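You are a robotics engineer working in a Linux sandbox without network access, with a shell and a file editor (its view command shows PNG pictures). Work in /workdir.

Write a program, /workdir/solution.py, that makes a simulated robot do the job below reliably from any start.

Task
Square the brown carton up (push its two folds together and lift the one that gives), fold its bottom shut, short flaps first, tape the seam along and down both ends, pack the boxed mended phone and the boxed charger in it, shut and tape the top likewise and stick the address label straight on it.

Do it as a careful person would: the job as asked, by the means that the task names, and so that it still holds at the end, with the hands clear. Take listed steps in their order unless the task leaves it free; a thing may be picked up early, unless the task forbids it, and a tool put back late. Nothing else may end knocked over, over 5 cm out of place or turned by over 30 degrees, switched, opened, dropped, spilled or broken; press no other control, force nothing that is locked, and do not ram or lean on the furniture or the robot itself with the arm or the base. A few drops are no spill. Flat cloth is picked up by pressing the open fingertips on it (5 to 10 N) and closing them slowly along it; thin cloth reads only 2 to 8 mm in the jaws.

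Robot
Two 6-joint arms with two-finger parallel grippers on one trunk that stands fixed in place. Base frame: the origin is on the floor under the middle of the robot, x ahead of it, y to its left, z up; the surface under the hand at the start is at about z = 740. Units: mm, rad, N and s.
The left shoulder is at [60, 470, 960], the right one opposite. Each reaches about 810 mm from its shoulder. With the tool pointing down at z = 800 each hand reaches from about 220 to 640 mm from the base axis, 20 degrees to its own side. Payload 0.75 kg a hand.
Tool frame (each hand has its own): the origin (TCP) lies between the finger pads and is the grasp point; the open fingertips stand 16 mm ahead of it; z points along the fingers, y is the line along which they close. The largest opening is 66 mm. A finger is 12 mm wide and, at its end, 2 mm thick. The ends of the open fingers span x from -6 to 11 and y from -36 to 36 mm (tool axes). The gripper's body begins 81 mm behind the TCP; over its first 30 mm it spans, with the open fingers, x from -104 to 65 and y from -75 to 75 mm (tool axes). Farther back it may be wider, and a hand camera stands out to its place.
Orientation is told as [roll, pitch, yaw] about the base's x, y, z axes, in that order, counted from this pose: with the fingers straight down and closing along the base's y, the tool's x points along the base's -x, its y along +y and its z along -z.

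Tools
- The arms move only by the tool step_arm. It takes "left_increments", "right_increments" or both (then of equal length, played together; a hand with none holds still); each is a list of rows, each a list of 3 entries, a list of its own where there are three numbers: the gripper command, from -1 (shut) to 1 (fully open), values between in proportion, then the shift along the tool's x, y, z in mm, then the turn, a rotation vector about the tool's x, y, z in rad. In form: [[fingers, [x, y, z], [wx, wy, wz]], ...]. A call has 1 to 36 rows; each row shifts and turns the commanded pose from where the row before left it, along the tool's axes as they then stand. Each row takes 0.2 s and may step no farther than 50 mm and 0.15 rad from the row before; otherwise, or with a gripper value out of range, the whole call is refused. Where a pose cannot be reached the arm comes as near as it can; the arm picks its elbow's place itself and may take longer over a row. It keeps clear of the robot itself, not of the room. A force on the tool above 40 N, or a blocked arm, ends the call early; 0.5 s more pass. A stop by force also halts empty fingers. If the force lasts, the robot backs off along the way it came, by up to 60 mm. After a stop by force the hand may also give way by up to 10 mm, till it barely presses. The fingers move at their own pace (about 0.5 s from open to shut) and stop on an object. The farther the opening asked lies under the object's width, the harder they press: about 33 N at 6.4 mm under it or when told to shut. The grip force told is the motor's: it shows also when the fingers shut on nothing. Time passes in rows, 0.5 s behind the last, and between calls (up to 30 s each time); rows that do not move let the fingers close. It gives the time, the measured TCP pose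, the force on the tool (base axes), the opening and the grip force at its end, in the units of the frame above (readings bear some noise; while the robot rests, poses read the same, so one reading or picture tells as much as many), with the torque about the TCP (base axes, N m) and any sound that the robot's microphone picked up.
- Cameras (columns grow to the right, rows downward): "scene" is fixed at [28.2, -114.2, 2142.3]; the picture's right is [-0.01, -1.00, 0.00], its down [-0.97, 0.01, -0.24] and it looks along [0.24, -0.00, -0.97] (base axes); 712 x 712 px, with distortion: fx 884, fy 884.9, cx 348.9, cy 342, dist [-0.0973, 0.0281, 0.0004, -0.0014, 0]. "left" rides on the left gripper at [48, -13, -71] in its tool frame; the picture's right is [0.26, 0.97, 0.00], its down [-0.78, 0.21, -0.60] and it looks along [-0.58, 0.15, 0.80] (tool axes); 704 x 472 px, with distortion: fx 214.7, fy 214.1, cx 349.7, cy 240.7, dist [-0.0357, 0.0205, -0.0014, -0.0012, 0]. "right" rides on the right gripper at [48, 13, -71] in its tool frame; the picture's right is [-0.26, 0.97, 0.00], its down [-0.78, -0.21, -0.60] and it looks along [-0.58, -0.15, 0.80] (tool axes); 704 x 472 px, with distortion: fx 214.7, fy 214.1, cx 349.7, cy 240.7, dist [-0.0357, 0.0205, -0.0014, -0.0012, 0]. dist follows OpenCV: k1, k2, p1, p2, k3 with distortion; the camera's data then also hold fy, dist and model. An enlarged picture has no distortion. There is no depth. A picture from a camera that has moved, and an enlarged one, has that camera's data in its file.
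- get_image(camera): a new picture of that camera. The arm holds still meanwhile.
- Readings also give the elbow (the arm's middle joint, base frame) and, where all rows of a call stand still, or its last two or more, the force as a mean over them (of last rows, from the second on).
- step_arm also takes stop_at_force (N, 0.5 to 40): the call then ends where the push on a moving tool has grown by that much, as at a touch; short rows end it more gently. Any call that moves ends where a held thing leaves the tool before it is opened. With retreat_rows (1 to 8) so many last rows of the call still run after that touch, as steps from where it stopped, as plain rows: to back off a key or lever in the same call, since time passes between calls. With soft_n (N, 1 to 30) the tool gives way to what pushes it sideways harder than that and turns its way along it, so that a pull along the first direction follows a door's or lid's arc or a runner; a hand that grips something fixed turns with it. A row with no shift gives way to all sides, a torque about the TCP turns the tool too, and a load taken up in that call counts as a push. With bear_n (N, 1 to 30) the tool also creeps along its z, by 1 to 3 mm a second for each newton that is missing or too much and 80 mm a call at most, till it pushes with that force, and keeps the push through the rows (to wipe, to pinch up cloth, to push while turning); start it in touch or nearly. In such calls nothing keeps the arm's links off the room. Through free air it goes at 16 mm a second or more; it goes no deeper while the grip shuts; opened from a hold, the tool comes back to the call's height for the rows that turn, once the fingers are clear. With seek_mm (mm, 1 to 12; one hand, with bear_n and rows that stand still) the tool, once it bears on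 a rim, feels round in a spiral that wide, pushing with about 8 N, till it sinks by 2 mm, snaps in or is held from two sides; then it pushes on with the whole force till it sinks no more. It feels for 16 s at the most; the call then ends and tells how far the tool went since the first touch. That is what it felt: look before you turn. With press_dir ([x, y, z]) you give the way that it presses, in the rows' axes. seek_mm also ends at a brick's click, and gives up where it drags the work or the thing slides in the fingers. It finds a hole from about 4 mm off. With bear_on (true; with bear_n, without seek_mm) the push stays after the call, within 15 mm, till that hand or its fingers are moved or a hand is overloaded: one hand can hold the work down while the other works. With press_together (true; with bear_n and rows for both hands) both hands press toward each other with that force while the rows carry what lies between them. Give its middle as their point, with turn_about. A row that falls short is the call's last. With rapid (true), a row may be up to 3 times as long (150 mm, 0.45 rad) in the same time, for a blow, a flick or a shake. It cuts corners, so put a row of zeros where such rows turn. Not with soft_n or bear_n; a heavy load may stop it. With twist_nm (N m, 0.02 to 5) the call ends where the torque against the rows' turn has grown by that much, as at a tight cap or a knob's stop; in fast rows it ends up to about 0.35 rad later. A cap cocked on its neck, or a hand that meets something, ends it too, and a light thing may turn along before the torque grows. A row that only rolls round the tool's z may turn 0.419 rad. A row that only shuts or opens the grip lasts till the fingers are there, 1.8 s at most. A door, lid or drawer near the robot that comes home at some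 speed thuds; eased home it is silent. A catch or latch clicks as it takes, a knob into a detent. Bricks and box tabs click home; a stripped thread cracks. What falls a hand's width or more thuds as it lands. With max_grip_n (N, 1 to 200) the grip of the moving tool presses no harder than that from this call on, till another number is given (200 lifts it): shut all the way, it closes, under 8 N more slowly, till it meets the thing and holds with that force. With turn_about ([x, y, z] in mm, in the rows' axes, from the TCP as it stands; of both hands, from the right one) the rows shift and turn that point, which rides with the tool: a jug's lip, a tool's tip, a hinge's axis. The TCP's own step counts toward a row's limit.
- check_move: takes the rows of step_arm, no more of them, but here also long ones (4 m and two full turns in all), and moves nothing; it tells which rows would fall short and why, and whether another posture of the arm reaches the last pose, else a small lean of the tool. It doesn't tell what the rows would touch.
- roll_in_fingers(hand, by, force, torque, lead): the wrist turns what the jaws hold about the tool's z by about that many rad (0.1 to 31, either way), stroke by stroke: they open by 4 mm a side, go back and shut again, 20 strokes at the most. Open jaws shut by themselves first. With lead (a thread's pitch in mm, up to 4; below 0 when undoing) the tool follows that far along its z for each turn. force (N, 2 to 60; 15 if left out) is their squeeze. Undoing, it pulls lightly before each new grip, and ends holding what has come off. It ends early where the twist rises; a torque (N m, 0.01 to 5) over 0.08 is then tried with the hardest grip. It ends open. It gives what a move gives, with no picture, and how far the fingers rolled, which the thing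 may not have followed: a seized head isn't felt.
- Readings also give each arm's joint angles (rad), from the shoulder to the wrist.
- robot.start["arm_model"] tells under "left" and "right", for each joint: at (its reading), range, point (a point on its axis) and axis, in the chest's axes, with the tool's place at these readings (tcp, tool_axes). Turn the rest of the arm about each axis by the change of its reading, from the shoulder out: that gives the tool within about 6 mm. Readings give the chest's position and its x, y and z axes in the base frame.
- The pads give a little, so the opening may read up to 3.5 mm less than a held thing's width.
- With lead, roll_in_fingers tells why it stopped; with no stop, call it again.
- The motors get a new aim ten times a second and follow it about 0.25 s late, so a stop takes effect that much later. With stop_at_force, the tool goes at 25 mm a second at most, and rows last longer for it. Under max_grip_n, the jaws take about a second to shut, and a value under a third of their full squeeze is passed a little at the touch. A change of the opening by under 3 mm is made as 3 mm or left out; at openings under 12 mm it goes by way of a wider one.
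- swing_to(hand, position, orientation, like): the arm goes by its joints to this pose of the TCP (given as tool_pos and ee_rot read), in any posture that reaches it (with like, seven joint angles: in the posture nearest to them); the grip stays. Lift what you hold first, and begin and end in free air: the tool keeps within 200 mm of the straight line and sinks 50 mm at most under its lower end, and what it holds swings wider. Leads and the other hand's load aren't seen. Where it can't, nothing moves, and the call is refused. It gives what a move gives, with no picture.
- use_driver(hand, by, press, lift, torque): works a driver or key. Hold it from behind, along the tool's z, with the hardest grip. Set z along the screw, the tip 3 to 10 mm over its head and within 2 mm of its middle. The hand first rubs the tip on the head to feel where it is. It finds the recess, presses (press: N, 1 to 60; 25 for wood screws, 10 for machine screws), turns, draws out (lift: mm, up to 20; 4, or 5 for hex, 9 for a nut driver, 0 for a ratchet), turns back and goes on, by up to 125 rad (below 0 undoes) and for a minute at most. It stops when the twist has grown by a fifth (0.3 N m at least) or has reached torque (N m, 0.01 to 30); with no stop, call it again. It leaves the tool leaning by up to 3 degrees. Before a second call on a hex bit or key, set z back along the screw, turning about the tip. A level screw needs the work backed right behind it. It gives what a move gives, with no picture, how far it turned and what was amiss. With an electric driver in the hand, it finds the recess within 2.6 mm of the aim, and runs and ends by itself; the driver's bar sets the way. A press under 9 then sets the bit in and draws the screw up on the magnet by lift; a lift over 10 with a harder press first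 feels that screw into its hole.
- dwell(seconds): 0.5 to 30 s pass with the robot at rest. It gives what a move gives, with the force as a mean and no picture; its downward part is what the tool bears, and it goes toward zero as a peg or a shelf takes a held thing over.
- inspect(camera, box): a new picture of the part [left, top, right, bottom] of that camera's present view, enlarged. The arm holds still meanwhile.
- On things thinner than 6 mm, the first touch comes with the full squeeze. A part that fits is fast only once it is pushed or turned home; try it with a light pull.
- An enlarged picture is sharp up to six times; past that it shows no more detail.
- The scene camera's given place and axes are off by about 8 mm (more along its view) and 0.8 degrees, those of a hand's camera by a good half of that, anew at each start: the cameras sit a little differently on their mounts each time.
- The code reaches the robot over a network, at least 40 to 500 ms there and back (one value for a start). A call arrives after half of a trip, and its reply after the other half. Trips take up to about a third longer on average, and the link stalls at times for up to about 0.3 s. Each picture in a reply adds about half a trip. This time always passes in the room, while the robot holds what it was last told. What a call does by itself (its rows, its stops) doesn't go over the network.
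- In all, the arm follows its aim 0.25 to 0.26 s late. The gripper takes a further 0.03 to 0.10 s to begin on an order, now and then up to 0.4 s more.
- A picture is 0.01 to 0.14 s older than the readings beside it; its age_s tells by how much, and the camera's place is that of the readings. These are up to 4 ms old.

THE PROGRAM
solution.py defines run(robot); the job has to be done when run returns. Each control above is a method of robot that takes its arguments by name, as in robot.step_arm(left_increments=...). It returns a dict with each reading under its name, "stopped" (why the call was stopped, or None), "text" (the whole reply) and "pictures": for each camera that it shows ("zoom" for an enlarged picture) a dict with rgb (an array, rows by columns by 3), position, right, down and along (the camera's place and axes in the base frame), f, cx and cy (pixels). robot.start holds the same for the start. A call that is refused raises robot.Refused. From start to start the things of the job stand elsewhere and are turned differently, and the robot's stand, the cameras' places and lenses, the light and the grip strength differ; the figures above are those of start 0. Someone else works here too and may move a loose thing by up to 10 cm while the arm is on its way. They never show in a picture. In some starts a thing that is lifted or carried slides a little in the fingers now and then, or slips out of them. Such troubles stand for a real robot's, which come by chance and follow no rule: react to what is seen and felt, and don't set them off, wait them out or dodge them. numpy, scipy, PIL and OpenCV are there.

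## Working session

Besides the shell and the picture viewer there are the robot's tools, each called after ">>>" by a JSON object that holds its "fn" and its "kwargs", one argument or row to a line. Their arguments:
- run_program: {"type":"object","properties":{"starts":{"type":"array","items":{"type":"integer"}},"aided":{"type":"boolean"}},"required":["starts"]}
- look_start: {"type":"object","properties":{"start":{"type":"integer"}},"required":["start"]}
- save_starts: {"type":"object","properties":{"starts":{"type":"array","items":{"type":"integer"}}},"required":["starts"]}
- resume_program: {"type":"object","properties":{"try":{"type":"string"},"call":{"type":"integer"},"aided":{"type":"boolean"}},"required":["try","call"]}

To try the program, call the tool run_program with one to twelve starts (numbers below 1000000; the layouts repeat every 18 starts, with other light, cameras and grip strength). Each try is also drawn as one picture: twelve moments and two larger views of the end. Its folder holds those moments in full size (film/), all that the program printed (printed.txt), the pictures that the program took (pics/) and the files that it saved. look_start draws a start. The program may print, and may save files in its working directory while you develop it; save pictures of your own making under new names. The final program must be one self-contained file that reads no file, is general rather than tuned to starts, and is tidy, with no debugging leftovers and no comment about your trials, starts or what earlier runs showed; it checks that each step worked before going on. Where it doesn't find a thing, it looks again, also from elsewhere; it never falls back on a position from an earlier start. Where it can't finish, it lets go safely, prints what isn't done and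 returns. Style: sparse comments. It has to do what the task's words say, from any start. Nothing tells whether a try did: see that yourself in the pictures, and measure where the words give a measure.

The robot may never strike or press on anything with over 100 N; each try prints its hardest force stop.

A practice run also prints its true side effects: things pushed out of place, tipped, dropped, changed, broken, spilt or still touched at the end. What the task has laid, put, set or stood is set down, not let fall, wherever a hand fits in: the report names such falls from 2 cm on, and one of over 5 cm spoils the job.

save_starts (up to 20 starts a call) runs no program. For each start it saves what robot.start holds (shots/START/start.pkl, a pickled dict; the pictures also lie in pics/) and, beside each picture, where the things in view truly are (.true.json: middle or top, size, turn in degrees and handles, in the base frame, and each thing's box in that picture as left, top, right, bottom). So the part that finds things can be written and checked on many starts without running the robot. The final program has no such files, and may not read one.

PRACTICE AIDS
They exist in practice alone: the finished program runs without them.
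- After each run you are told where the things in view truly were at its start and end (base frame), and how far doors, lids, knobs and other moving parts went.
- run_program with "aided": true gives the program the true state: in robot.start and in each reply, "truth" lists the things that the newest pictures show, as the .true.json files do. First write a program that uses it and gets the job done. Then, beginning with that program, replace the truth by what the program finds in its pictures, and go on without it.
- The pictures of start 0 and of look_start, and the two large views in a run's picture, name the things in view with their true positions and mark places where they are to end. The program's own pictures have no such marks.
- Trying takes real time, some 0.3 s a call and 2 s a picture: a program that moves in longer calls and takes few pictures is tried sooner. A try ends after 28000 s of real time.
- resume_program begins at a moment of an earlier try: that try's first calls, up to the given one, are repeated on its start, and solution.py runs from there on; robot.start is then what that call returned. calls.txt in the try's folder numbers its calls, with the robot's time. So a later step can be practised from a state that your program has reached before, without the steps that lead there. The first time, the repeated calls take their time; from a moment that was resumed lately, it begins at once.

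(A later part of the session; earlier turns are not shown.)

>>> {"fn": "run_program", "kwargs": {
  "starts": [58,59,60,61,62,63,64,65,66,67],
  "aided": true
}}

```text
start 58: the program ran to its end; ended at 1596 s after 823 calls; force stops 2, the hardest at 50 N; side effects: none; picture: runs/111_start58/film.png
truly, at the start (base frame, mm): brown carton middle [503.0, -60.0, 742.0], turned -83.0 degrees; boxed mended phone middle [348.0, 245.0, 765.0], turned 93.0 degrees; brown carton inside top [459.0, -65.0, 818.0], turned -83.0 degrees; boxed charger middle [381.0, 103.0, 755.0], turned 89.0 degrees; address label middle [486.0, 167.0, 815.0], turned -81.0 degrees; label feeder middle [512.0, 172.0, 777.0], turned -81.0 degrees; grey caddy middle [441.0, 440.0, 764.0], turned -90.0 degrees; brown carton left bottom flap middle [415.0, -35.0, 748.0], turned to 0.0 degrees (shut 90.0, open 0.0); brown carton front bottom flap middle [415.0, -71.0, 742.0], turned to 0.0 degrees (shut 90.0, open 0.0); brown carton back bottom flap middle [433.0, -219.0, 751.0], turned to 0.0 degrees (shut 90.0, open 0.0); brown carton left wall middle [499.0, -25.0, 748.0], turned to 2.0 degrees (shut 90.0, open 0.0); brown carton left top flap middle [583.0, -15.0, 748.0], turned to 0.0 degrees (shut 90.0, open 0.0); brown carton back wall middle [521.0, -209.0, 751.0], turned to 178.0 degrees (shut 90.0, open 0.0); red dust blower middle [500.0, 605.0, 800.0], turned -90.0 degrees; brown carton front top flap middle [591.0, -49.0, 742.0], turned to 0.0 degrees (shut 90.0, open 0.0); blue spray bottle middle [580.0, 600.0, 799.0], turned -90.0 degrees
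truly, at the end (base frame, mm): brown carton middle [402.0, -238.0, 792.0], turned -180.0 degrees; boxed mended phone middle [415.0, -160.0, 770.0], turned 91.0 degrees; brown carton inside top [401.0, -162.0, 748.0], turned -180.0 degrees; boxed charger middle [357.0, -160.0, 762.0], turned -89.0 degrees; address label middle [395.0, -135.0, 845.0], turned -90.0 degrees; orange press pad middle [365.0, -654.0, 767.0], turned -90.0 degrees; press pad rest middle [365.0, -654.0, 752.0], turned -90.0 degrees; bare display middle [358.0, -758.0, 766.0], turned -90.0 degrees; cracked black glass middle [374.0, -758.0, 768.0], turned -90.0 degrees; red tape gun middle [429.0, -475.0, 769.0], turned 9.0 degrees
truly, parts that move: brown carton left bottom flap turns from 90 (shut) to 0 (open) degrees: 0 at the start, 0 to 154.9 on the way, 89.7 at the end; brown carton front bottom flap turns from 90 (shut) to 0 (open) degrees: 0 at the start, -0.2 to 90.4 on the way, 90 at the end; brown carton back bottom flap turns from 90 (shut) to 0 (open) degrees: 0 at the start, 0 to 90.4 on the way, 90 at the end; brown carton left wall turns from 90 (shut) to 0 (open) degrees: 2 at the start, 2 to 135 on the way, 87.7 at the end; brown carton left top flap turns from 90 (shut) to 0 (open) degrees: 0 at the start, 0 to 153.9 on the way, 93.3 at the end; brown carton back wall turns from 90 (shut) to 0 (open) degrees: 178 at the start, 45 to 178 on the way, 92.3 at the end; brown carton front top flap turns from 90 (shut) to 0 (open) degrees: 0 at the start, -44.3 to 90.4 on the way, 90.3 at the end; brown carton back top flap turns from 90 (shut) to 0 (open) degrees: 0 at the start, -39.7 to 90.4 on the way, 90.4 at the end
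  @106 step 2 Trying again: stopped in row 5 (left hand): the force on the tool passed its limit at 42 N (the readings are from after the stop); the commanded pose is now the measured one
  @477 step 12 Trying again: stopped in row 5 (left hand): the force on the tool passed its limit at 50 N (the readings are from after the stop); the commanded pose is now the measured one
  @514 step 12 Trying again: the charger had to be fetched nearer first
label [-4 26 2] skew -0.0 0
calls 823 cpu 171

start 59: the program ran to its end; ended at 846 s after 381 calls; force stops 0; side effects: none; picture: runs/111_start59/film.png
truly, at the start (base frame, mm): brown carton middle [355.0, -84.0, 742.0], turned -102.0 degrees; boxed mended phone middle [306.0, 251.0, 765.0], turned 176.0 degrees; brown carton inside top [311.0, -75.0, 818.0], turned -102.0 degrees; boxed charger middle [292.0, 110.0, 755.0], turned -80.0 degrees; address label middle [512.0, 115.0, 815.0], turned -79.0 degrees; label feeder middle [537.0, 120.0, 777.0], turned -79.0 degrees; grey caddy middle [391.0, 440.0, 764.0], turned -90.0 degrees; brown carton left bottom flap middle [279.0, -32.0, 748.0], turned to 0.0 degrees (shut 90.0, open 0.0); brown carton front bottom flap middle [268.0, -66.0, 742.0], turned to 0.0 degrees (shut 90.0, open 0.0); brown carton left wall middle [362.0, -50.0, 748.0], turned to 2.0 degrees (shut 90.0, open 0.0); brown carton back bottom flap middle [237.0, -213.0, 751.0], turned to 0.0 degrees (shut 90.0, open 0.0); brown carton back wall middle [324.0, -231.0, 751.0], turned to 178.0 degrees (shut 90.0, open 0.0); brown carton right bottom flap middle [233.0, -248.0, 744.0], turned to -0.0 degrees (shut 90.0, open 0.0); brown carton left top flap middle [445.0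, -68.0, 748.0], turned to 0.0 degrees (shut 90.0, open 0.0); brown carton right wall middle [316.0, -266.0, 744.0], turned to 2.0 degrees (shut 90.0, open 0.0); brown carton front top flap middle [442.0, -103.0, 742.0], turned to 0.0 degrees (shut 90.0, open 0.0)
truly, at the end (base frame, mm): brown carton middle [376.0, -220.0, 866.0], turned 2.0 degrees; boxed mended phone middle [306.0, 251.0, 765.0], turned 176.0 degrees; boxed charger middle [443.0, 272.0, 755.0], turned -90.0 degrees; address label middle [512.0, 115.0, 815.0], turned -79.0 degrees; orange press pad middle [315.0, -654.0, 767.0], turned -90.0 degrees; press pad rest middle [315.0, -654.0, 752.0], turned -90.0 degrees; red dust blower middle [450.0, 605.0, 800.0], turned -90.0 degrees; bare display middle [308.0, -758.0, 766.0], turned -90.0 degrees; cracked black glass middle [324.0, -758.0, 768.0], turned -90.0 degrees
truly, parts that move: brown carton left bottom flap turns from 90 (shut) to 0 (open) degrees: 0 at the start, 0 to 154.9 on the way, 93.8 at the end; brown carton front bottom flap turns from 90 (shut) to 0 (open) degrees: 0 at the start, -0.1 to 90.4 on the way, 53.3 at the end; brown carton left wall turns from 90 (shut) to 0 (open) degrees: 2 at the start, 2 to 135 on the way, 88.5 at the end; brown carton back bottom flap turns from 90 (shut) to 0 (open) degrees: 0 at the start, -1.1 to 90.4 on the way, 53.3 at the end; brown carton back wall turns from 90 (shut) to 0 (open) degrees: 178 at the start, 45 to 178 on the way, 91.5 at the end; brown carton right bottom flap turns from 90 (shut) to 0 (open) degrees: -0 at the start, -0.5 to 152.9 on the way, 92.8 at the end; brown carton left top flap turns from 90 (shut) to 0 (open) degrees: 0 at the start, 0 to 6.2 on the way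, 1.3 at the end; brown carton right wall turns from 90 (shut) to 0 (open) degrees: 2 at the start, 2 to 135 on the way, 88.5 at the end
  @222 step 7 Trying again: stopped in row 4 (right hand): the held thing left the tool; the commanded pose is now the measured one
  @258 step 7 Trying again: the gun was not found
  @288 step 7 Trying again: the gun was not found
  @318 step 7 Trying again: the gun was not found
  @348 step 7 Trying again: the gun was not found
  @378 step 7 Giving up: the gun was not found
NOT DONE from 7 tape the bottom
calls 381 cpu 159

start 60: the program ran to its end; ended at 1442 s after 635 calls; force stops 0; side effects: none; picture: runs/111_start60/film.png
truly, at the start (base frame, mm): brown carton middle [404.0, -190.0, 742.0], turned -90.0 degrees; boxed mended phone middle [298.0, 17.0, 765.0], turned 150.0 degrees; brown carton inside top [359.0, -190.0, 818.0], turned -90.0 degrees; boxed charger middle [384.0, 160.0, 755.0], turned 1.0 degrees; address label middle [515.0, 55.0, 815.0], turned -90.0 degrees; label feeder middle [541.0, 55.0, 777.0], turned -90.0 degrees; brown carton back bottom flap middle [316.0, -340.0, 751.0], turned to 0.0 degrees (shut 90.0, open 0.0); brown carton front bottom flap middle [315.0, -190.0, 742.0], turned to 0.0 degrees (shut 90.0, open 0.0); brown carton back wall middle [405.0, -340.0, 751.0], turned to 178.0 degrees (shut 90.0, open 0.0); brown carton left bottom flap middle [319.0, -155.0, 748.0], turned to 0.0 degrees (shut 90.0, open 0.0); brown carton left wall middle [404.0, -155.0, 748.0], turned to 2.0 degrees (shut 90.0, open 0.0); brown carton back top flap middle [494.0, -339.0, 751.0], turned to 0.0 degrees (shut 90.0, open 0.0); brown carton front top flap middle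 [493.0, -189.0, 742.0], turned to 0.0 degrees (shut 90.0, open 0.0); brown carton left top flap middle [489.0, -154.0, 748.0], turned to 0.0 degrees (shut 90.0, open 0.0); grey caddy middle [391.0, 340.0, 764.0], turned -90.0 degrees; red tape gun middle [394.0, -571.0, 769.0], turned 10.0 degrees
truly, at the end (base frame, mm): brown carton middle [404.0, -230.0, 792.0], turned 180.0 degrees; boxed mended phone middle [417.0, -155.0, 770.0], turned 89.0 degrees; brown carton inside top [404.0, -154.0, 748.0], turned 180.0 degrees; boxed charger middle [361.0, -155.0, 762.0], turned -89.0 degrees; address label middle [399.0, -128.0, 845.0], turned -90.0 degrees; red tape gun middle [390.0, -568.0, 769.0], turned 11.0 degrees; orange press pad middle [315.0, -754.0, 767.0], turned -90.0 degrees; press pad rest middle [315.0, -754.0, 752.0], turned -90.0 degrees
truly, parts that move: brown carton back bottom flap turns from 90 (shut) to 0 (open) degrees: 0 at the start, 0 to 90.4 on the way, 90 at the end; brown carton front bottom flap turns from 90 (shut) to 0 (open) degrees: 0 at the start, 0 to 90.4 on the way, 90 at the end; brown carton back wall turns from 90 (shut) to 0 (open) degrees: 178 at the start, 45 to 178 on the way, 92.6 at the end; brown carton left bottom flap turns from 90 (shut) to 0 (open) degrees: 0 at the start, 0 to 154.9 on the way, 89.7 at the end; brown carton left wall turns from 90 (shut) to 0 (open) degrees: 2 at the start, 2 to 135 on the way, 87.4 at the end; brown carton back top flap turns from 90 (shut) to 0 (open) degrees: 0 at the start, -37.2 to 90.4 on the way, 90.4 at the end; brown carton front top flap turns from 90 (shut) to 0 (open) degrees: 0 at the start, -49.5 to 90.4 on the way, 90.2 at the end; brown carton left top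 flap turns from 90 (shut) to 0 (open) degrees: 0 at the start, 0 to 153.2 on the way, 92.7 at the end
label [-2 25 2] skew 0.0 0
calls 635 cpu 88

start 61: the program ran to its end; ended at 1235 s after 655 calls; force stops 0; side effects: none; picture: runs/111_start61/film.png
truly, at the start (base frame, mm): brown carton middle [362.0, -165.0, 742.0], turned -84.0 degrees; boxed mended phone middle [337.0, 72.0, 765.0], turned 77.0 degrees; brown carton inside top [318.0, -170.0, 818.0], turned -84.0 degrees; boxed charger middle [447.0, 111.0, 755.0], turned 86.0 degrees; address label middle [548.0, 79.0, 815.0], turned -94.0 degrees; brown carton left wall middle [358.0, -130.0, 748.0], turned to 2.0 degrees (shut 90.0, open 0.0); brown carton back wall middle [377.0, -314.0, 751.0], turned to 178.0 degrees (shut 90.0, open 0.0); brown carton front bottom flap middle [274.0, -174.0, 742.0], turned to 0.0 degrees (shut 90.0, open 0.0); brown carton left bottom flap middle [274.0, -139.0, 748.0], turned to 0.0 degrees (shut 90.0, open 0.0); brown carton front top flap middle [450.0, -156.0, 742.0], turned to 0.0 degrees (shut 90.0, open 0.0); brown carton back bottom flap middle [289.0, -323.0, 751.0], turned to 0.0 degrees (shut 90.0, open 0.0); brown carton left top flap middle [443.0, -122.0, 748.0], turned to 0.0 degrees (shut 90.0, open 0.0); brown carton back top flap middle [466.0, -305.0, 751.0], turned to 0.0 degrees (shut 90.0, open 0.0); label feeder middle [574.0, 77.0, 777.0], turned -94.0 degrees; red tape gun middle [444.0, -521.0, 769.0], turned 10.0 degrees; grey caddy middle [441.0, 390.0, 764.0], turned -90.0 degrees
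truly, at the end (base frame, mm): brown carton middle [401.0, -248.0, 792.0], turned 180.0 degrees; boxed mended phone middle [415.0, -171.0, 770.0], turned -90.0 degrees; boxed charger middle [359.0, -172.0, 762.0], turned 91.0 degrees; address label middle [394.0, -143.0, 845.0], turned -90.0 degrees; orange press pad middle [365.0, -704.0, 767.0], turned -90.0 degrees; press pad rest middle [365.0, -704.0, 752.0], turned -90.0 degrees; red tape gun middle [439.0, -522.0, 769.0], turned 10.0 degrees; red dust blower middle [500.0, 555.0, 800.0], turned -90.0 degrees
truly, parts that move: brown carton left wall turns from 90 (shut) to 0 (open) degrees: 2 at the start, 2 to 135 on the way, 87.7 at the end; brown carton back wall turns from 90 (shut) to 0 (open) degrees: 178 at the start, 45 to 178 on the way, 92.3 at the end; brown carton front bottom flap turns from 90 (shut) to 0 (open) degrees: 0 at the start, -0.1 to 90.5 on the way, 90 at the end; brown carton left bottom flap turns from 90 (shut) to 0 (open) degrees: 0 at the start, 0 to 155.1 on the way, 89.7 at the end; brown carton front top flap turns from 90 (shut) to 0 (open) degrees: 0 at the start, -45.5 to 90.4 on the way, 90.3 at the end; brown carton back bottom flap turns from 90 (shut) to 0 (open) degrees: 0 at the start, 0 to 90.4 on the way, 90 at the end; brown carton left top flap turns from 90 (shut) to 0 (open) degrees: 0 at the start, 0 to 153.4 on the way, 92.8 at the end; brown carton back top flap turns from 90 (shut) to 0 (open) degrees: 0 at the start, -38.1 to 90.4 on the way, 90.4 at the end
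label [-4 28 2] skew -0.0 0
calls 655 cpu 96

start 62: the program ran to its end; ended at 1286 s after 666 calls; force stops 0; side effects: none; picture: runs/111_start62/film.png
truly, at the start (base frame, mm): brown carton middle [353.0, -244.0, 742.0], turned -78.0 degrees; boxed mended phone middle [374.0, 82.0, 765.0], turned -164.0 degrees; brown carton inside top [310.0, -253.0, 818.0], turned -78.0 degrees; boxed charger middle [289.0, -34.0, 755.0], turned -26.0 degrees; address label middle [536.0, 42.0, 815.0], turned -95.0 degrees; brown carton back wall middle [384.0, -390.0, 751.0], turned to 178.0 degrees (shut 90.0, open 0.0); brown carton back top flap middle [471.0, -372.0, 751.0], turned to 0.0 degrees (shut 90.0, open 0.0); brown carton left wall middle [346.0, -209.0, 748.0], turned to 2.0 degrees (shut 90.0, open 0.0); brown carton front top flap middle [440.0, -225.0, 742.0], turned to 0.0 degrees (shut 90.0, open 0.0); brown carton back bottom flap middle [297.0, -409.0, 751.0], turned to 0.0 degrees (shut 90.0, open 0.0); brown carton left top flap middle [429.0, -192.0, 748.0], turned to 0.0 degrees (shut 90.0, open 0.0); brown carton front bottom flap middle [266.0, -262.0, 742.0], turned to 0.0 degrees (shut 90.0, open 0.0); brown carton left bottom flap middle [263.0, -227.0, 748.0], turned to 0.0 degrees (shut 90.0, open 0.0); label feeder middle [562.0, 40.0, 777.0], turned -95.0 degrees; red tape gun middle [394.0, -571.0, 769.0], turned 10.0 degrees; leaflet middle [746.0, -313.0, 873.0], turned -98.0 degrees
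truly, at the end (base frame, mm): brown carton middle [399.0, -234.0, 792.0], turned -178.0 degrees; boxed mended phone middle [409.0, -158.0, 770.0], turned 92.0 degrees; brown carton inside top [397.0, -157.0, 748.0], turned -178.0 degrees; boxed charger middle [354.0, -158.0, 762.0], turned 92.0 degrees; address label middle [390.0, -127.0, 845.0], turned -88.0 degrees; red tape gun middle [391.0, -569.0, 769.0], turned 9.0 degrees; red dust blower middle [450.0, 505.0, 800.0], turned -90.0 degrees; orange press pad middle [315.0, -754.0, 767.0], turned -90.0 degrees; press pad rest middle [315.0, -754.0, 752.0], turned -90.0 degrees
truly, parts that move: brown carton back wall turns from 90 (shut) to 0 (open) degrees: 178 at the start, 45 to 178 on the way, 92.6 at the end; brown carton back top flap turns from 90 (shut) to 0 (open) degrees: 0 at the start, -38 to 90.4 on the way, 90.4 at the end; brown carton left wall turns from 90 (shut) to 0 (open) degrees: 2 at the start, 2 to 135 on the way, 87.4 at the end; brown carton front top flap turns from 90 (shut) to 0 (open) degrees: 0 at the start, -46.1 to 90.4 on the way, 90.2 at the end; brown carton back bottom flap turns from 90 (shut) to 0 (open) degrees: 0 at the start, 0 to 90.4 on the way, 90 at the end; brown carton left top flap turns from 90 (shut) to 0 (open) degrees: 0 at the start, 0 to 152.9 on the way, 92.6 at the end; brown carton front bottom flap turns from 90 (shut) to 0 (open) degrees: 0 at the start, -0.6 to 90.4 on the way, 90 at the end; brown carton left bottom flap turns from 90 (shut) to 0 (open) degrees: 0 at the start, 0 to 154.6 on the way, 89.7 at the end
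  @73 step 1 Trying again: the charger may have been moved
label [-2 31 2] skew 0.0 0
calls 666 cpu 113

start 63: the program ran to its end; ended at 1240 s after 634 calls; force stops 0; side effects: none; picture: runs/111_start63/film.png
truly, at the start (base frame, mm): brown carton middle [378.0, -125.0, 742.0], turned -92.0 degrees; boxed mended phone middle [313.0, 136.0, 765.0], turned 102.0 degrees; brown carton inside top [333.0, -123.0, 818.0], turned -92.0 degrees; boxed charger middle [458.0, 108.0, 755.0], turned -138.0 degrees; address label middle [608.0, 111.0, 815.0], turned -68.0 degrees; brown carton back top flap middle [461.0, -278.0, 751.0], turned to 0.0 degrees (shut 90.0, open 0.0); brown carton back wall middle [372.0, -275.0, 751.0], turned to 178.0 degrees (shut 90.0, open 0.0); brown carton front top flap middle [466.0, -128.0, 742.0], turned to 0.0 degrees (shut 90.0, open 0.0); brown carton back bottom flap middle [283.0, -271.0, 751.0], turned to 0.0 degrees (shut 90.0, open 0.0); brown carton left top flap middle [464.0, -93.0, 748.0], turned to 0.0 degrees (shut 90.0, open 0.0); brown carton left wall middle [379.0, -90.0, 748.0], turned to 2.0 degrees (shut 90.0, open 0.0); brown carton front bottom flap middle [289.0, -122.0, 742.0], turned to 0.0 degrees (shut 90.0, open 0.0); brown carton left bottom flap middle [294.0, -87.0, 748.0], turned to 0.0 degrees (shut 90.0, open 0.0); red tape gun middle [444.0, -471.0, 769.0], turned 10.0 degrees; leaflet middle [745.0, -247.0, 873.0], turned -92.0 degrees; label feeder middle [632.0, 121.0, 777.0], turned -68.0 degrees
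truly, at the end (base frame, mm): brown carton middle [404.0, -239.0, 792.0], turned 180.0 degrees; boxed mended phone middle [418.0, -160.0, 770.0], turned 89.0 degrees; boxed charger middle [360.0, -163.0, 762.0], turned 90.0 degrees; address label middle [400.0, -136.0, 845.0], turned -91.0 degrees; orange press pad middle [365.0, -654.0, 767.0], turned -90.0 degrees; press pad rest middle [365.0, -654.0, 752.0], turned -90.0 degrees; bare display middle [358.0, -758.0, 766.0], turned -90.0 degrees; cracked black glass middle [374.0, -758.0, 768.0], turned -90.0 degrees; red dust blower middle [500.0, 605.0, 800.0], turned -90.0 degrees
truly, parts that move: brown carton back top flap turns from 90 (shut) to 0 (open) degrees: 0 at the start, -39 to 90.3 on the way, 90.3 at the end; brown carton back wall turns from 90 (shut) to 0 (open) degrees: 178 at the start, 45.7 to 178 on the way, 92.3 at the end; brown carton front top flap turns from 90 (shut) to 0 (open) degrees: 0 at the start, -40.2 to 90.4 on the way, 90.2 at the end; brown carton back bottom flap turns from 90 (shut) to 0 (open) degrees: 0 at the start, 0 to 90.4 on the way, 90 at the end; brown carton left top flap turns from 90 (shut) to 0 (open) degrees: 0 at the start, 0 to 153.3 on the way, 92.8 at the end; brown carton left wall turns from 90 (shut) to 0 (open) degrees: 2 at the start, 2 to 134.3 on the way, 87.7 at the end; brown carton front bottom flap turns from 90 (shut) to 0 (open) degrees: 0 at the start, -0.5 to 90.4 on the way, 90 at the end; brown carton left bottom flap turns from 90 (shut) to 0 (open) degrees: 0 at the start, 0 to 155.7 on the way, 89.7 at the end
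label [-1 26 2] skew -1.0 0
calls 634 cpu 92

start 64: the program ran to its end; ended at 1312 s after 669 calls; force stops 0; side effects: none; picture: runs/111_start64/film.png
truly, at the start (base frame, mm): brown carton middle [277.0, -137.0, 742.0], turned -93.0 degrees; boxed mended phone middle [286.0, 149.0, 765.0], turned 159.0 degrees; brown carton inside top [232.0, -135.0, 818.0], turned -93.0 degrees; boxed charger middle [272.0, 44.0, 755.0], turned -8.0 degrees; address label middle [485.0, 119.0, 815.0], turned -108.0 degrees; label feeder middle [510.0, 111.0, 777.0], turned -108.0 degrees; brown carton left top flap middle [364.0, -106.0, 748.0], turned to 0.0 degrees (shut 90.0, open 0.0); brown carton left wall middle [279.0, -102.0, 748.0], turned to 2.0 degrees (shut 90.0, open 0.0); brown carton front top flap middle [366.0, -141.0, 742.0], turned to 0.0 degrees (shut 90.0, open 0.0); brown carton back top flap middle [359.0, -291.0, 751.0], turned to 0.0 degrees (shut 90.0, open 0.0); brown carton back wall middle [270.0, -287.0, 751.0], turned to 178.0 degrees (shut 90.0, open 0.0); brown carton left bottom flap middle [194.0, -98.0, 748.0], turned to 0.0 degrees (shut 90.0, open 0.0); brown carton front bottom flap middle [188.0, -133.0, 742.0], turned to 0.0 degrees (shut 90.0, open 0.0); brown carton back bottom flap middle [181.0, -283.0, 751.0], turned to 0.0 degrees (shut 90.0, open 0.0); leaflet middle [619.0, -195.0, 873.0], turned -89.0 degrees; grey caddy middle [341.0, 390.0, 764.0], turned -90.0 degrees
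truly, at the end (base frame, mm): brown carton middle [377.0, -211.0, 792.0], turned -176.0 degrees; boxed mended phone middle [384.0, -136.0, 770.0], turned 94.0 degrees; brown carton inside top [371.0, -135.0, 748.0], turned -176.0 degrees; boxed charger middle [330.0, -137.0, 762.0], turned -86.0 degrees; address label middle [363.0, -109.0, 845.0], turned -85.0 degrees; orange press pad middle [265.0, -704.0, 767.0], turned -90.0 degrees; red tape gun middle [339.0, -521.0, 769.0], turned 10.0 degrees; press pad rest middle [265.0, -704.0, 752.0], turned -90.0 degrees; cracked black glass middle [274.0, -808.0, 768.0], turned -90.0 degrees; bare display middle [258.0, -808.0, 766.0], turned -90.0 degrees
truly, parts that move: brown carton left top flap turns from 90 (shut) to 0 (open) degrees: 0 at the start, 0 to 153.2 on the way, 92.7 at the end; brown carton left wall turns from 90 (shut) to 0 (open) degrees: 2 at the start, 2 to 135 on the way, 87.5 at the end; brown carton front top flap turns from 90 (shut) to 0 (open) degrees: 0 at the start, -47.5 to 90.4 on the way, 90.2 at the end; brown carton back top flap turns from 90 (shut) to 0 (open) degrees: 0 at the start, -38.8 to 90.4 on the way, 90.4 at the end; brown carton back wall turns from 90 (shut) to 0 (open) degrees: 178 at the start, 45 to 178 on the way, 92.5 at the end; brown carton left bottom flap turns from 90 (shut) to 0 (open) degrees: 0 at the start, 0 to 154.6 on the way, 89.7 at the end; brown carton front bottom flap turns from 90 (shut) to 0 (open) degrees: 0 at the start, -0.8 to 90.4 on the way, 90 at the end; brown carton back bottom flap turns from 90 (shut) to 0 (open) degrees: 0 at the start, 0 to 90.4 on the way, 90 at the end
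  @423 step 13 Trying again: stopped in row 5 (left hand): the held thing left the tool; the commanded pose is now the measured one
label [-4 26 2] skew 1.0 1
calls 669 cpu 100

start 65: the program ran to its end; ended at 1371 s after 638 calls; force stops 0; side effects: none; picture: runs/111_start65/film.png
truly, at the start (base frame, mm): brown carton middle [460.0, -141.0, 742.0], turned -113.0 degrees; boxed mended phone middle [310.0, 161.0, 765.0], turned -51.0 degrees; brown carton inside top [419.0, -124.0, 818.0], turned -113.0 degrees; boxed charger middle [431.0, 193.0, 755.0], turned 106.0 degrees; address label middle [515.0, 105.0, 815.0], turned -90.0 degrees; label feeder middle [541.0, 105.0, 777.0], turned -90.0 degrees; brown carton back bottom flap middle [320.0, -245.0, 751.0], turned to 0.0 degrees (shut 90.0, open 0.0); brown carton back wall middle [402.0, -279.0, 751.0], turned to 178.0 degrees (shut 90.0, open 0.0); brown carton front bottom flap middle [378.0, -107.0, 742.0], turned to 0.0 degrees (shut 90.0, open 0.0); brown carton left bottom flap middle [395.0, -76.0, 748.0], turned to 0.0 degrees (shut 90.0, open 0.0); brown carton left wall middle [474.0, -109.0, 748.0], turned to 2.0 degrees (shut 90.0, open 0.0); grey caddy middle [391.0, 390.0, 764.0], turned -90.0 degrees; brown carton back top flap middle [484.0, -314.0, 751.0], turned to 0.0 degrees (shut 90.0, open 0.0); brown carton front top flap middle [542.0, -175.0, 742.0], turned to 0.0 degrees (shut 90.0, open 0.0); brown carton left top flap middle [552.0, -141.0, 748.0], turned to 0.0 degrees (shut 90.0, open 0.0); red tape gun middle [394.0, -521.0, 769.0], turned 10.0 degrees
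truly, at the end (base frame, mm): brown carton middle [394.0, -242.0, 792.0], turned 176.0 degrees; boxed mended phone middle [412.0, -166.0, 770.0], turned -94.0 degrees; brown carton inside top [400.0, -166.0, 748.0], turned 176.0 degrees; boxed charger middle [354.0, -163.0, 762.0], turned 85.0 degrees; address label middle [397.0, -136.0, 845.0], turned -94.0 degrees; orange press pad middle [315.0, -704.0, 767.0], turned -90.0 degrees; red dust blower middle [450.0, 555.0, 800.0], turned -90.0 degrees; red tape gun middle [392.0, -520.0, 769.0], turned 11.0 degrees; press pad rest middle [315.0, -704.0, 752.0], turned -90.0 degrees
truly, parts that move: brown carton back bottom flap turns from 90 (shut) to 0 (open) degrees: 0 at the start, 0 to 90.4 on the way, 90 at the end; brown carton back wall turns from 90 (shut) to 0 (open) degrees: 178 at the start, 45.4 to 178 on the way, 92.3 at the end; brown carton front bottom flap turns from 90 (shut) to 0 (open) degrees: 0 at the start, -0.3 to 90.4 on the way, 90 at the end; brown carton left bottom flap turns from 90 (shut) to 0 (open) degrees: 0 at the start, 0 to 154.8 on the way, 89.7 at the end; brown carton left wall turns from 90 (shut) to 0 (open) degrees: 2 at the start, 2 to 134.6 on the way, 87.7 at the end; brown carton back top flap turns from 90 (shut) to 0 (open) degrees: 0 at the start, -41 to 90.3 on the way, 90.3 at the end; brown carton front top flap turns from 90 (shut) to 0 (open) degrees: 0 at the start, -46.4 to 90.4 on the way, 90.2 at the end; brown carton left top flap turns from 90 (shut) to 0 (open) degrees: 0 at the start, 0 to 153.1 on the way, 92.6 at the end
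label [-1 29 2] skew 0.0 0
calls 638 cpu 102

start 66: the program ran to its end; ended at 1514 s after 662 calls; force stops 0; side effects: none; picture: runs/111_start66/film.png
truly, at the start (base frame, mm): brown carton middle [431.0, -226.0, 742.0], turned -98.0 degrees; boxed mended phone middle [349.0, 75.0, 765.0], turned -94.0 degrees; brown carton inside top [387.0, -220.0, 818.0], turned -98.0 degrees; boxed charger middle [478.0, -39.0, 755.0], turned 4.0 degrees; address label middle [605.0, 39.0, 815.0], turned -121.0 degrees; brown carton back wall middle [411.0, -374.0, 751.0], turned to 178.0 degrees (shut 90.0, open 0.0); brown carton back bottom flap middle [323.0, -363.0, 751.0], turned to 0.0 degrees (shut 90.0, open 0.0); brown carton front bottom flap middle [343.0, -214.0, 742.0], turned to 0.0 degrees (shut 90.0, open 0.0); brown carton left wall middle [435.0, -191.0, 748.0], turned to 2.0 degrees (shut 90.0, open 0.0); brown carton left bottom flap middle [351.0, -180.0, 748.0], turned to 0.0 degrees (shut 90.0, open 0.0); brown carton back top flap middle [499.0, -386.0, 751.0], turned to 0.0 degrees (shut 90.0, open 0.0); brown carton front top flap middle [519.0, -238.0, 742.0], turned to 0.0 degrees (shut 90.0, open 0.0); brown carton left top flap middle [520.0, -202.0, 748.0], turned to 0.0 degrees (shut 90.0, open 0.0); red tape gun middle [444.0, -571.0, 769.0], turned 10.0 degrees; label feeder middle [628.0, 25.0, 777.0], turned -121.0 degrees; leaflet middle [761.0, -286.0, 873.0], turned -89.0 degrees
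truly, at the end (base frame, mm): brown carton middle [405.0, -232.0, 792.0], turned -180.0 degrees; boxed mended phone middle [419.0, -156.0, 771.0], turned 90.0 degrees; boxed charger middle [362.0, -155.0, 762.0], turned -88.0 degrees; address label middle [401.0, -123.0, 845.0], turned -89.0 degrees; orange press pad middle [365.0, -754.0, 767.0], turned -90.0 degrees; red tape gun middle [442.0, -566.0, 769.0], turned 10.0 degrees; red dust blower middle [500.0, 505.0, 800.0], turned -90.0 degrees; press pad rest middle [365.0, -754.0, 752.0], turned -90.0 degrees
truly, parts that move: brown carton back wall turns from 90 (shut) to 0 (open) degrees: 178 at the start, 45 to 178 on the way, 92.3 at the end; brown carton back bottom flap turns from 90 (shut) to 0 (open) degrees: 0 at the start, 0 to 90.4 on the way, 90 at the end; brown carton front bottom flap turns from 90 (shut) to 0 (open) degrees: 0 at the start, -1.4 to 90.4 on the way, 90 at the end; brown carton left wall turns from 90 (shut) to 0 (open) degrees: 2 at the start, 2 to 135 on the way, 87.7 at the end; brown carton left bottom flap turns from 90 (shut) to 0 (open) degrees: 0 at the start, 0 to 154.1 on the way, 89.7 at the end; brown carton back top flap turns from 90 (shut) to 0 (open) degrees: 0 at the start, -40 to 90.4 on the way, 90.4 at the end; brown carton front top flap turns from 90 (shut) to 0 (open) degrees: 0 at the start, -46.2 to 90.4 on the way, 90.2 at the end; brown carton left top flap turns from 90 (shut) to 0 (open) degrees: 0 at the start, 0 to 153.2 on the way, 92.8 at the end
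label [-1 32 2] skew 1.0 0
calls 662 cpu 97

start 67: the program ran to its end; ended at 1421 s after 669 calls; force stops 0; side effects: none; picture: runs/111_start67/film.png
truly, at the start (base frame, mm): brown carton middle [360.0, -23.0, 742.0], turned -78.0 degrees; boxed mended phone middle [230.0, 230.0, 765.0], turned -100.0 degrees; brown carton inside top [317.0, -32.0, 818.0], turned -78.0 degrees; boxed charger middle [354.0, 252.0, 755.0], turned 47.0 degrees; address label middle [486.0, 274.0, 815.0], turned -112.0 degrees; label feeder middle [510.0, 264.0, 777.0], turned -112.0 degrees; brown carton left bottom flap middle [270.0, -6.0, 748.0], turned to 0.0 degrees (shut 90.0, open 0.0); brown carton front bottom flap middle [273.0, -41.0, 742.0], turned to 0.0 degrees (shut 90.0, open 0.0); brown carton left wall middle [353.0, 12.0, 748.0], turned to 2.0 degrees (shut 90.0, open 0.0); brown carton back bottom flap middle [304.0, -188.0, 751.0], turned to 0.0 degrees (shut 90.0, open 0.0); brown carton back wall middle [391.0, -170.0, 751.0], turned to 178.0 degrees (shut 90.0, open 0.0); brown carton left top flap middle [436.0, 29.0, 748.0], turned to 0.0 degrees (shut 90.0, open 0.0); brown carton front top flap middle [447.0, -5.0, 742.0], turned to 0.0 degrees (shut 90.0, open 0.0); grey caddy middle [341.0, 540.0, 764.0], turned -90.0 degrees; brown carton back top flap middle [478.0, -151.0, 751.0], turned to 0.0 degrees (shut 90.0, open 0.0); red tape gun middle [344.0, -371.0, 769.0], turned 10.0 degrees
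truly, at the end (base frame, mm): brown carton middle [387.0, -226.0, 792.0], turned -180.0 degrees; boxed mended phone middle [400.0, -151.0, 770.0], turned -89.0 degrees; brown carton inside top [386.0, -150.0, 748.0], turned -180.0 degrees; boxed charger middle [342.0, -151.0, 762.0], turned -89.0 degrees; address label middle [380.0, -124.0, 845.0], turned -90.0 degrees; orange press pad middle [265.0, -554.0, 767.0], turned -90.0 degrees; cracked black glass middle [274.0, -658.0, 768.0], turned -90.0 degrees; bare display middle [258.0, -658.0, 766.0], turned -90.0 degrees; press pad rest middle [265.0, -554.0, 752.0], turned -90.0 degrees; display rest middle [258.0, -704.0, 752.0], turned -90.0 degrees; grey caddy middle [341.0, 540.0, 764.0], turned -90.0 degrees; red dust blower middle [400.0, 705.0, 800.0], turned -90.0 degrees; cracked gold glass middle [274.0, -750.0, 768.0], turned -90.0 degrees; bare display middle [258.0, -750.0, 766.0], turned -90.0 degrees; orange press pad middle [440.0, -554.0, 767.0], turned -90.0 degrees; press pad rest middle [440.0, -554.0, 752.0], turned -90.0 degrees
truly, parts that move: brown carton left bottom flap turns from 90 (shut) to 0 (open) degrees: 0 at the start, 0 to 154.5 on the way, 89.7 at the end; brown carton front bottom flap turns from 90 (shut) to 0 (open) degrees: 0 at the start, -1.1 to 90.4 on the way, 90 at the end; brown carton left wall turns from 90 (shut) to 0 (open) degrees: 2 at the start, 2 to 133.8 on the way, 87.5 at the end; brown carton back bottom flap turns from 90 (shut) to 0 (open) degrees: 0 at the start, 0 to 90.4 on the way, 90 at the end; brown carton back wall turns from 90 (shut) to 0 (open) degrees: 178 at the start, 46.2 to 178 on the way, 92.5 at the end; brown carton left top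 flap turns from 90 (shut) to 0 (open) degrees: 0 at the start, 0 to 153.8 on the way, 93.3 at the end; brown carton front top flap turns from 90 (shut) to 0 (open) degrees: 0 at the start, -40.1 to 90.4 on the way, 90.2 at the end; brown carton back top flap turns from 90 (shut) to 0 (open) degrees: 0 at the start, -40 to 90.4 on the way, 90.4 at the end
label [-4 25 2] skew -0.0 0
calls 669 cpu 98
```

```bash
cd /workdir; sed -n '/^21[0-9] SEE/,/^232 /p' runs/111_start59/log.txt | cut -c1-140 | tail -20; echo; grep -B9 -A1 "^106 FAILED" runs/111_start58/log.txt | cut -c1-140; echo; grep -B12 -A1 "^477 FAILED" runs/111_start58/log.txt | cut -c1-140; ls runs/111_start59/pics | grep -E "^2[3-6][0-9]_.*png" | tr '\n' ' '
```

```text
331 step 13 t753 l[376 261 1007] e[0 -5 -1] F[-5 3 -2] Ty0.16 g66.0  
335 step 5 t757 l[343 94 991] e[-0 -1 -2] F[-3 4 -1] Ty0.13 g66.0  
339 step 21 t766 l[225 571 1144] e[-1 -0 1] F[3 0 4] Ty-0.10 g66.0  
341 step 14 t771 r[375 -252 1010] e[2 -2 2] F[-3 -4 -2] Ty0.11 g66.0  
345 step 7 t775 r[375 -477 1009] e[-2 2 0] F[5 -0 1] Ty-0.03 g66.0  
348 SEE gun None 20.8s
348 FAILED the gun was not found find:1678<gun:1732<g:2596<find_gun:2240<restore_gun:2252<tape:2361<<lambda>:1843<step:2623
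349 step 8 t785 r[377 -479 1088] e[0 -0 -1] F[-5 -0 -4] Ty-0.15 g66.0  
350 step 6 t787 r[221 -575 1141] e[1 -1 2] F[2 -1 4] Ty0.03 g66.0  
355 step 8 t796 r[406 -460 1013] e[1 -1 4] F[-5 -0 -2] Ty0.17 g66.0  
359 step 8 t807 r[223 -573 1137] e[3 1 -2] F[2 -0 3] Ty-0.19 g66.0  
361 step 13 t811 l[375 264 1008] e[-0 -1 -0] F[-5 3 -2] Ty0.15 g66.0  
365 step 5 t815 l[344 96 995] e[1 1 2] F[-4 4 -1] Ty0.10 g66.0  
369 step 21 t824 l[226 571 1144] e[0 -0 2] F[4 2 5] Ty-0.07 g66.0  
371 step 14 t828 r[373 -249 1005] e[0 1 -3] F[-4 -3 -2] Ty0.11 g66.0  
375 step 7 t832 r[377 -479 1011] e[1 0 2] F[6 -0 1] Ty-0.13 g66.0  
378 SEE gun None 21.4s
378 FAILED the gun was not found find:1678<gun:1732<g:2596<find_gun:2240<restore_gun:2252<tape:2361<<lambda>:1843<step:2623
379 step 8 t843 r[377 -480 1090] e[0 -1 1] F[-4 -0 -4] Ty-0.15 g66.0  
380 step 6 t845 r[221 -575 1141] e[0 -1 3] F[2 -1 4] Ty0.07 g66.0  

92 step 15 t168 r[226 -565 1142] e[-1 1 2] F[2 1 -3] Ty-0.12 g0.0  
96 SEE carton L(379,-105,-90) th2.7 sc0.72 err[0 4 -0] true th2.0 8.1s
97 step 26 t183 l[619 267 1115] e[-0 -0 1] F[-6 2 1] Ty-0.05 g0.0  
99 step 11 t187 l[380 21 825] e[0 -1 1] F[-5 4 0] Ty-0.08 g0.0  
101 step 1 t189 r[226 -565 1138] e[-1 1 -2] F[-2 0 -3] Ty-0.05 g65.9  
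102 step 13 t193 r[378 -351 832] e[-0 -1 -0] F[1 1 3] Ty0.07 g65.9  
104 SEE confirm carton[71] 0.1s
105 step 8 t196 l[389 11 794] e[9 -12 33] F[-8 9 24] Ty0.23 g0.0 r[377 -165 781] e[-2 -0 -2] F[0 1 1] Ty0.10 g65.9  
106 step 5 t198 l[392 7 797] e[12 -17 36] F[1 -0 4] Ty-0.04 g0.0 r[377 -165 775] e[-2 0 -8] F[-3 -2 3] Ty-0.02 g65.9  stopped in row 5 (left
106 FAILED stopped in row 5 (left hand): the force on the tool passed its limit at 42 N (the readings are from after the stop); the commande
108 step 8 t201 l[393 7 876] e[1 0 -2] F[0 -0 -4] Ty-0.12 g0.0  

457 SEE item charger [406 154 755] sc0.51 err[-1 5 0 -0] 4.0s
458 step 1 t922 l[374 186 999] e[-0 1 -3] F[0 -0 2] Ty0.03 g0.0  
459 step 13 t925 l[401 150 859] e[-2 -0 -1] F[1 -1 2] Ty0.12 g0.0  
462 SEE confirm charger[21 45] 0.1s
463 step 27 t932 l[404 222 855] e[2 1 -1] F[0 0 -4] Ty-0.17 g0.0  
464 step 17 t936 l[215 581 1134] e[0 -0 0] F[3 2 2] Ty-0.16 g0.0  
469 step 1 t941 l[215 581 1132] e[-1 -1 -2] F[0 0 1] Ty0.05 g65.9  
470 step 16 t945 l[366 191 1006] e[1 0 1] F[-3 3 -1] Ty0.06 g65.9  
473 SEE item charger [406 220 755] sc0.49 err[-2 4 0 -1] 3.7s
474 step 15 t950 l[405 220 836] e[-1 0 -0] F[1 0 2] Ty0.11 g65.9  
476 SEE confirm charger[66] 0.0s
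477 step 6 t952 l[412 214 828] e[7 -6 -8] F[-2 1 5] Ty-0.31 g65.5  stopped in row 5 (left hand): the force on the tool passed its limit at 5
477 FAILED stopped in row 5 (left hand): the force on the tool passed its limit at 50 N (the readings are from after the stop); the commande
479 step 9 t956 l[412 214 908] e[0 0 0] F[0 1 -4] Ty-0.14 g65.9  
240_zoom.png 241_zoom.png 242_zoom.png 247_zoom.png 252_zoom.png 257_right.png 268_zoom.png 269_scene.png 
```

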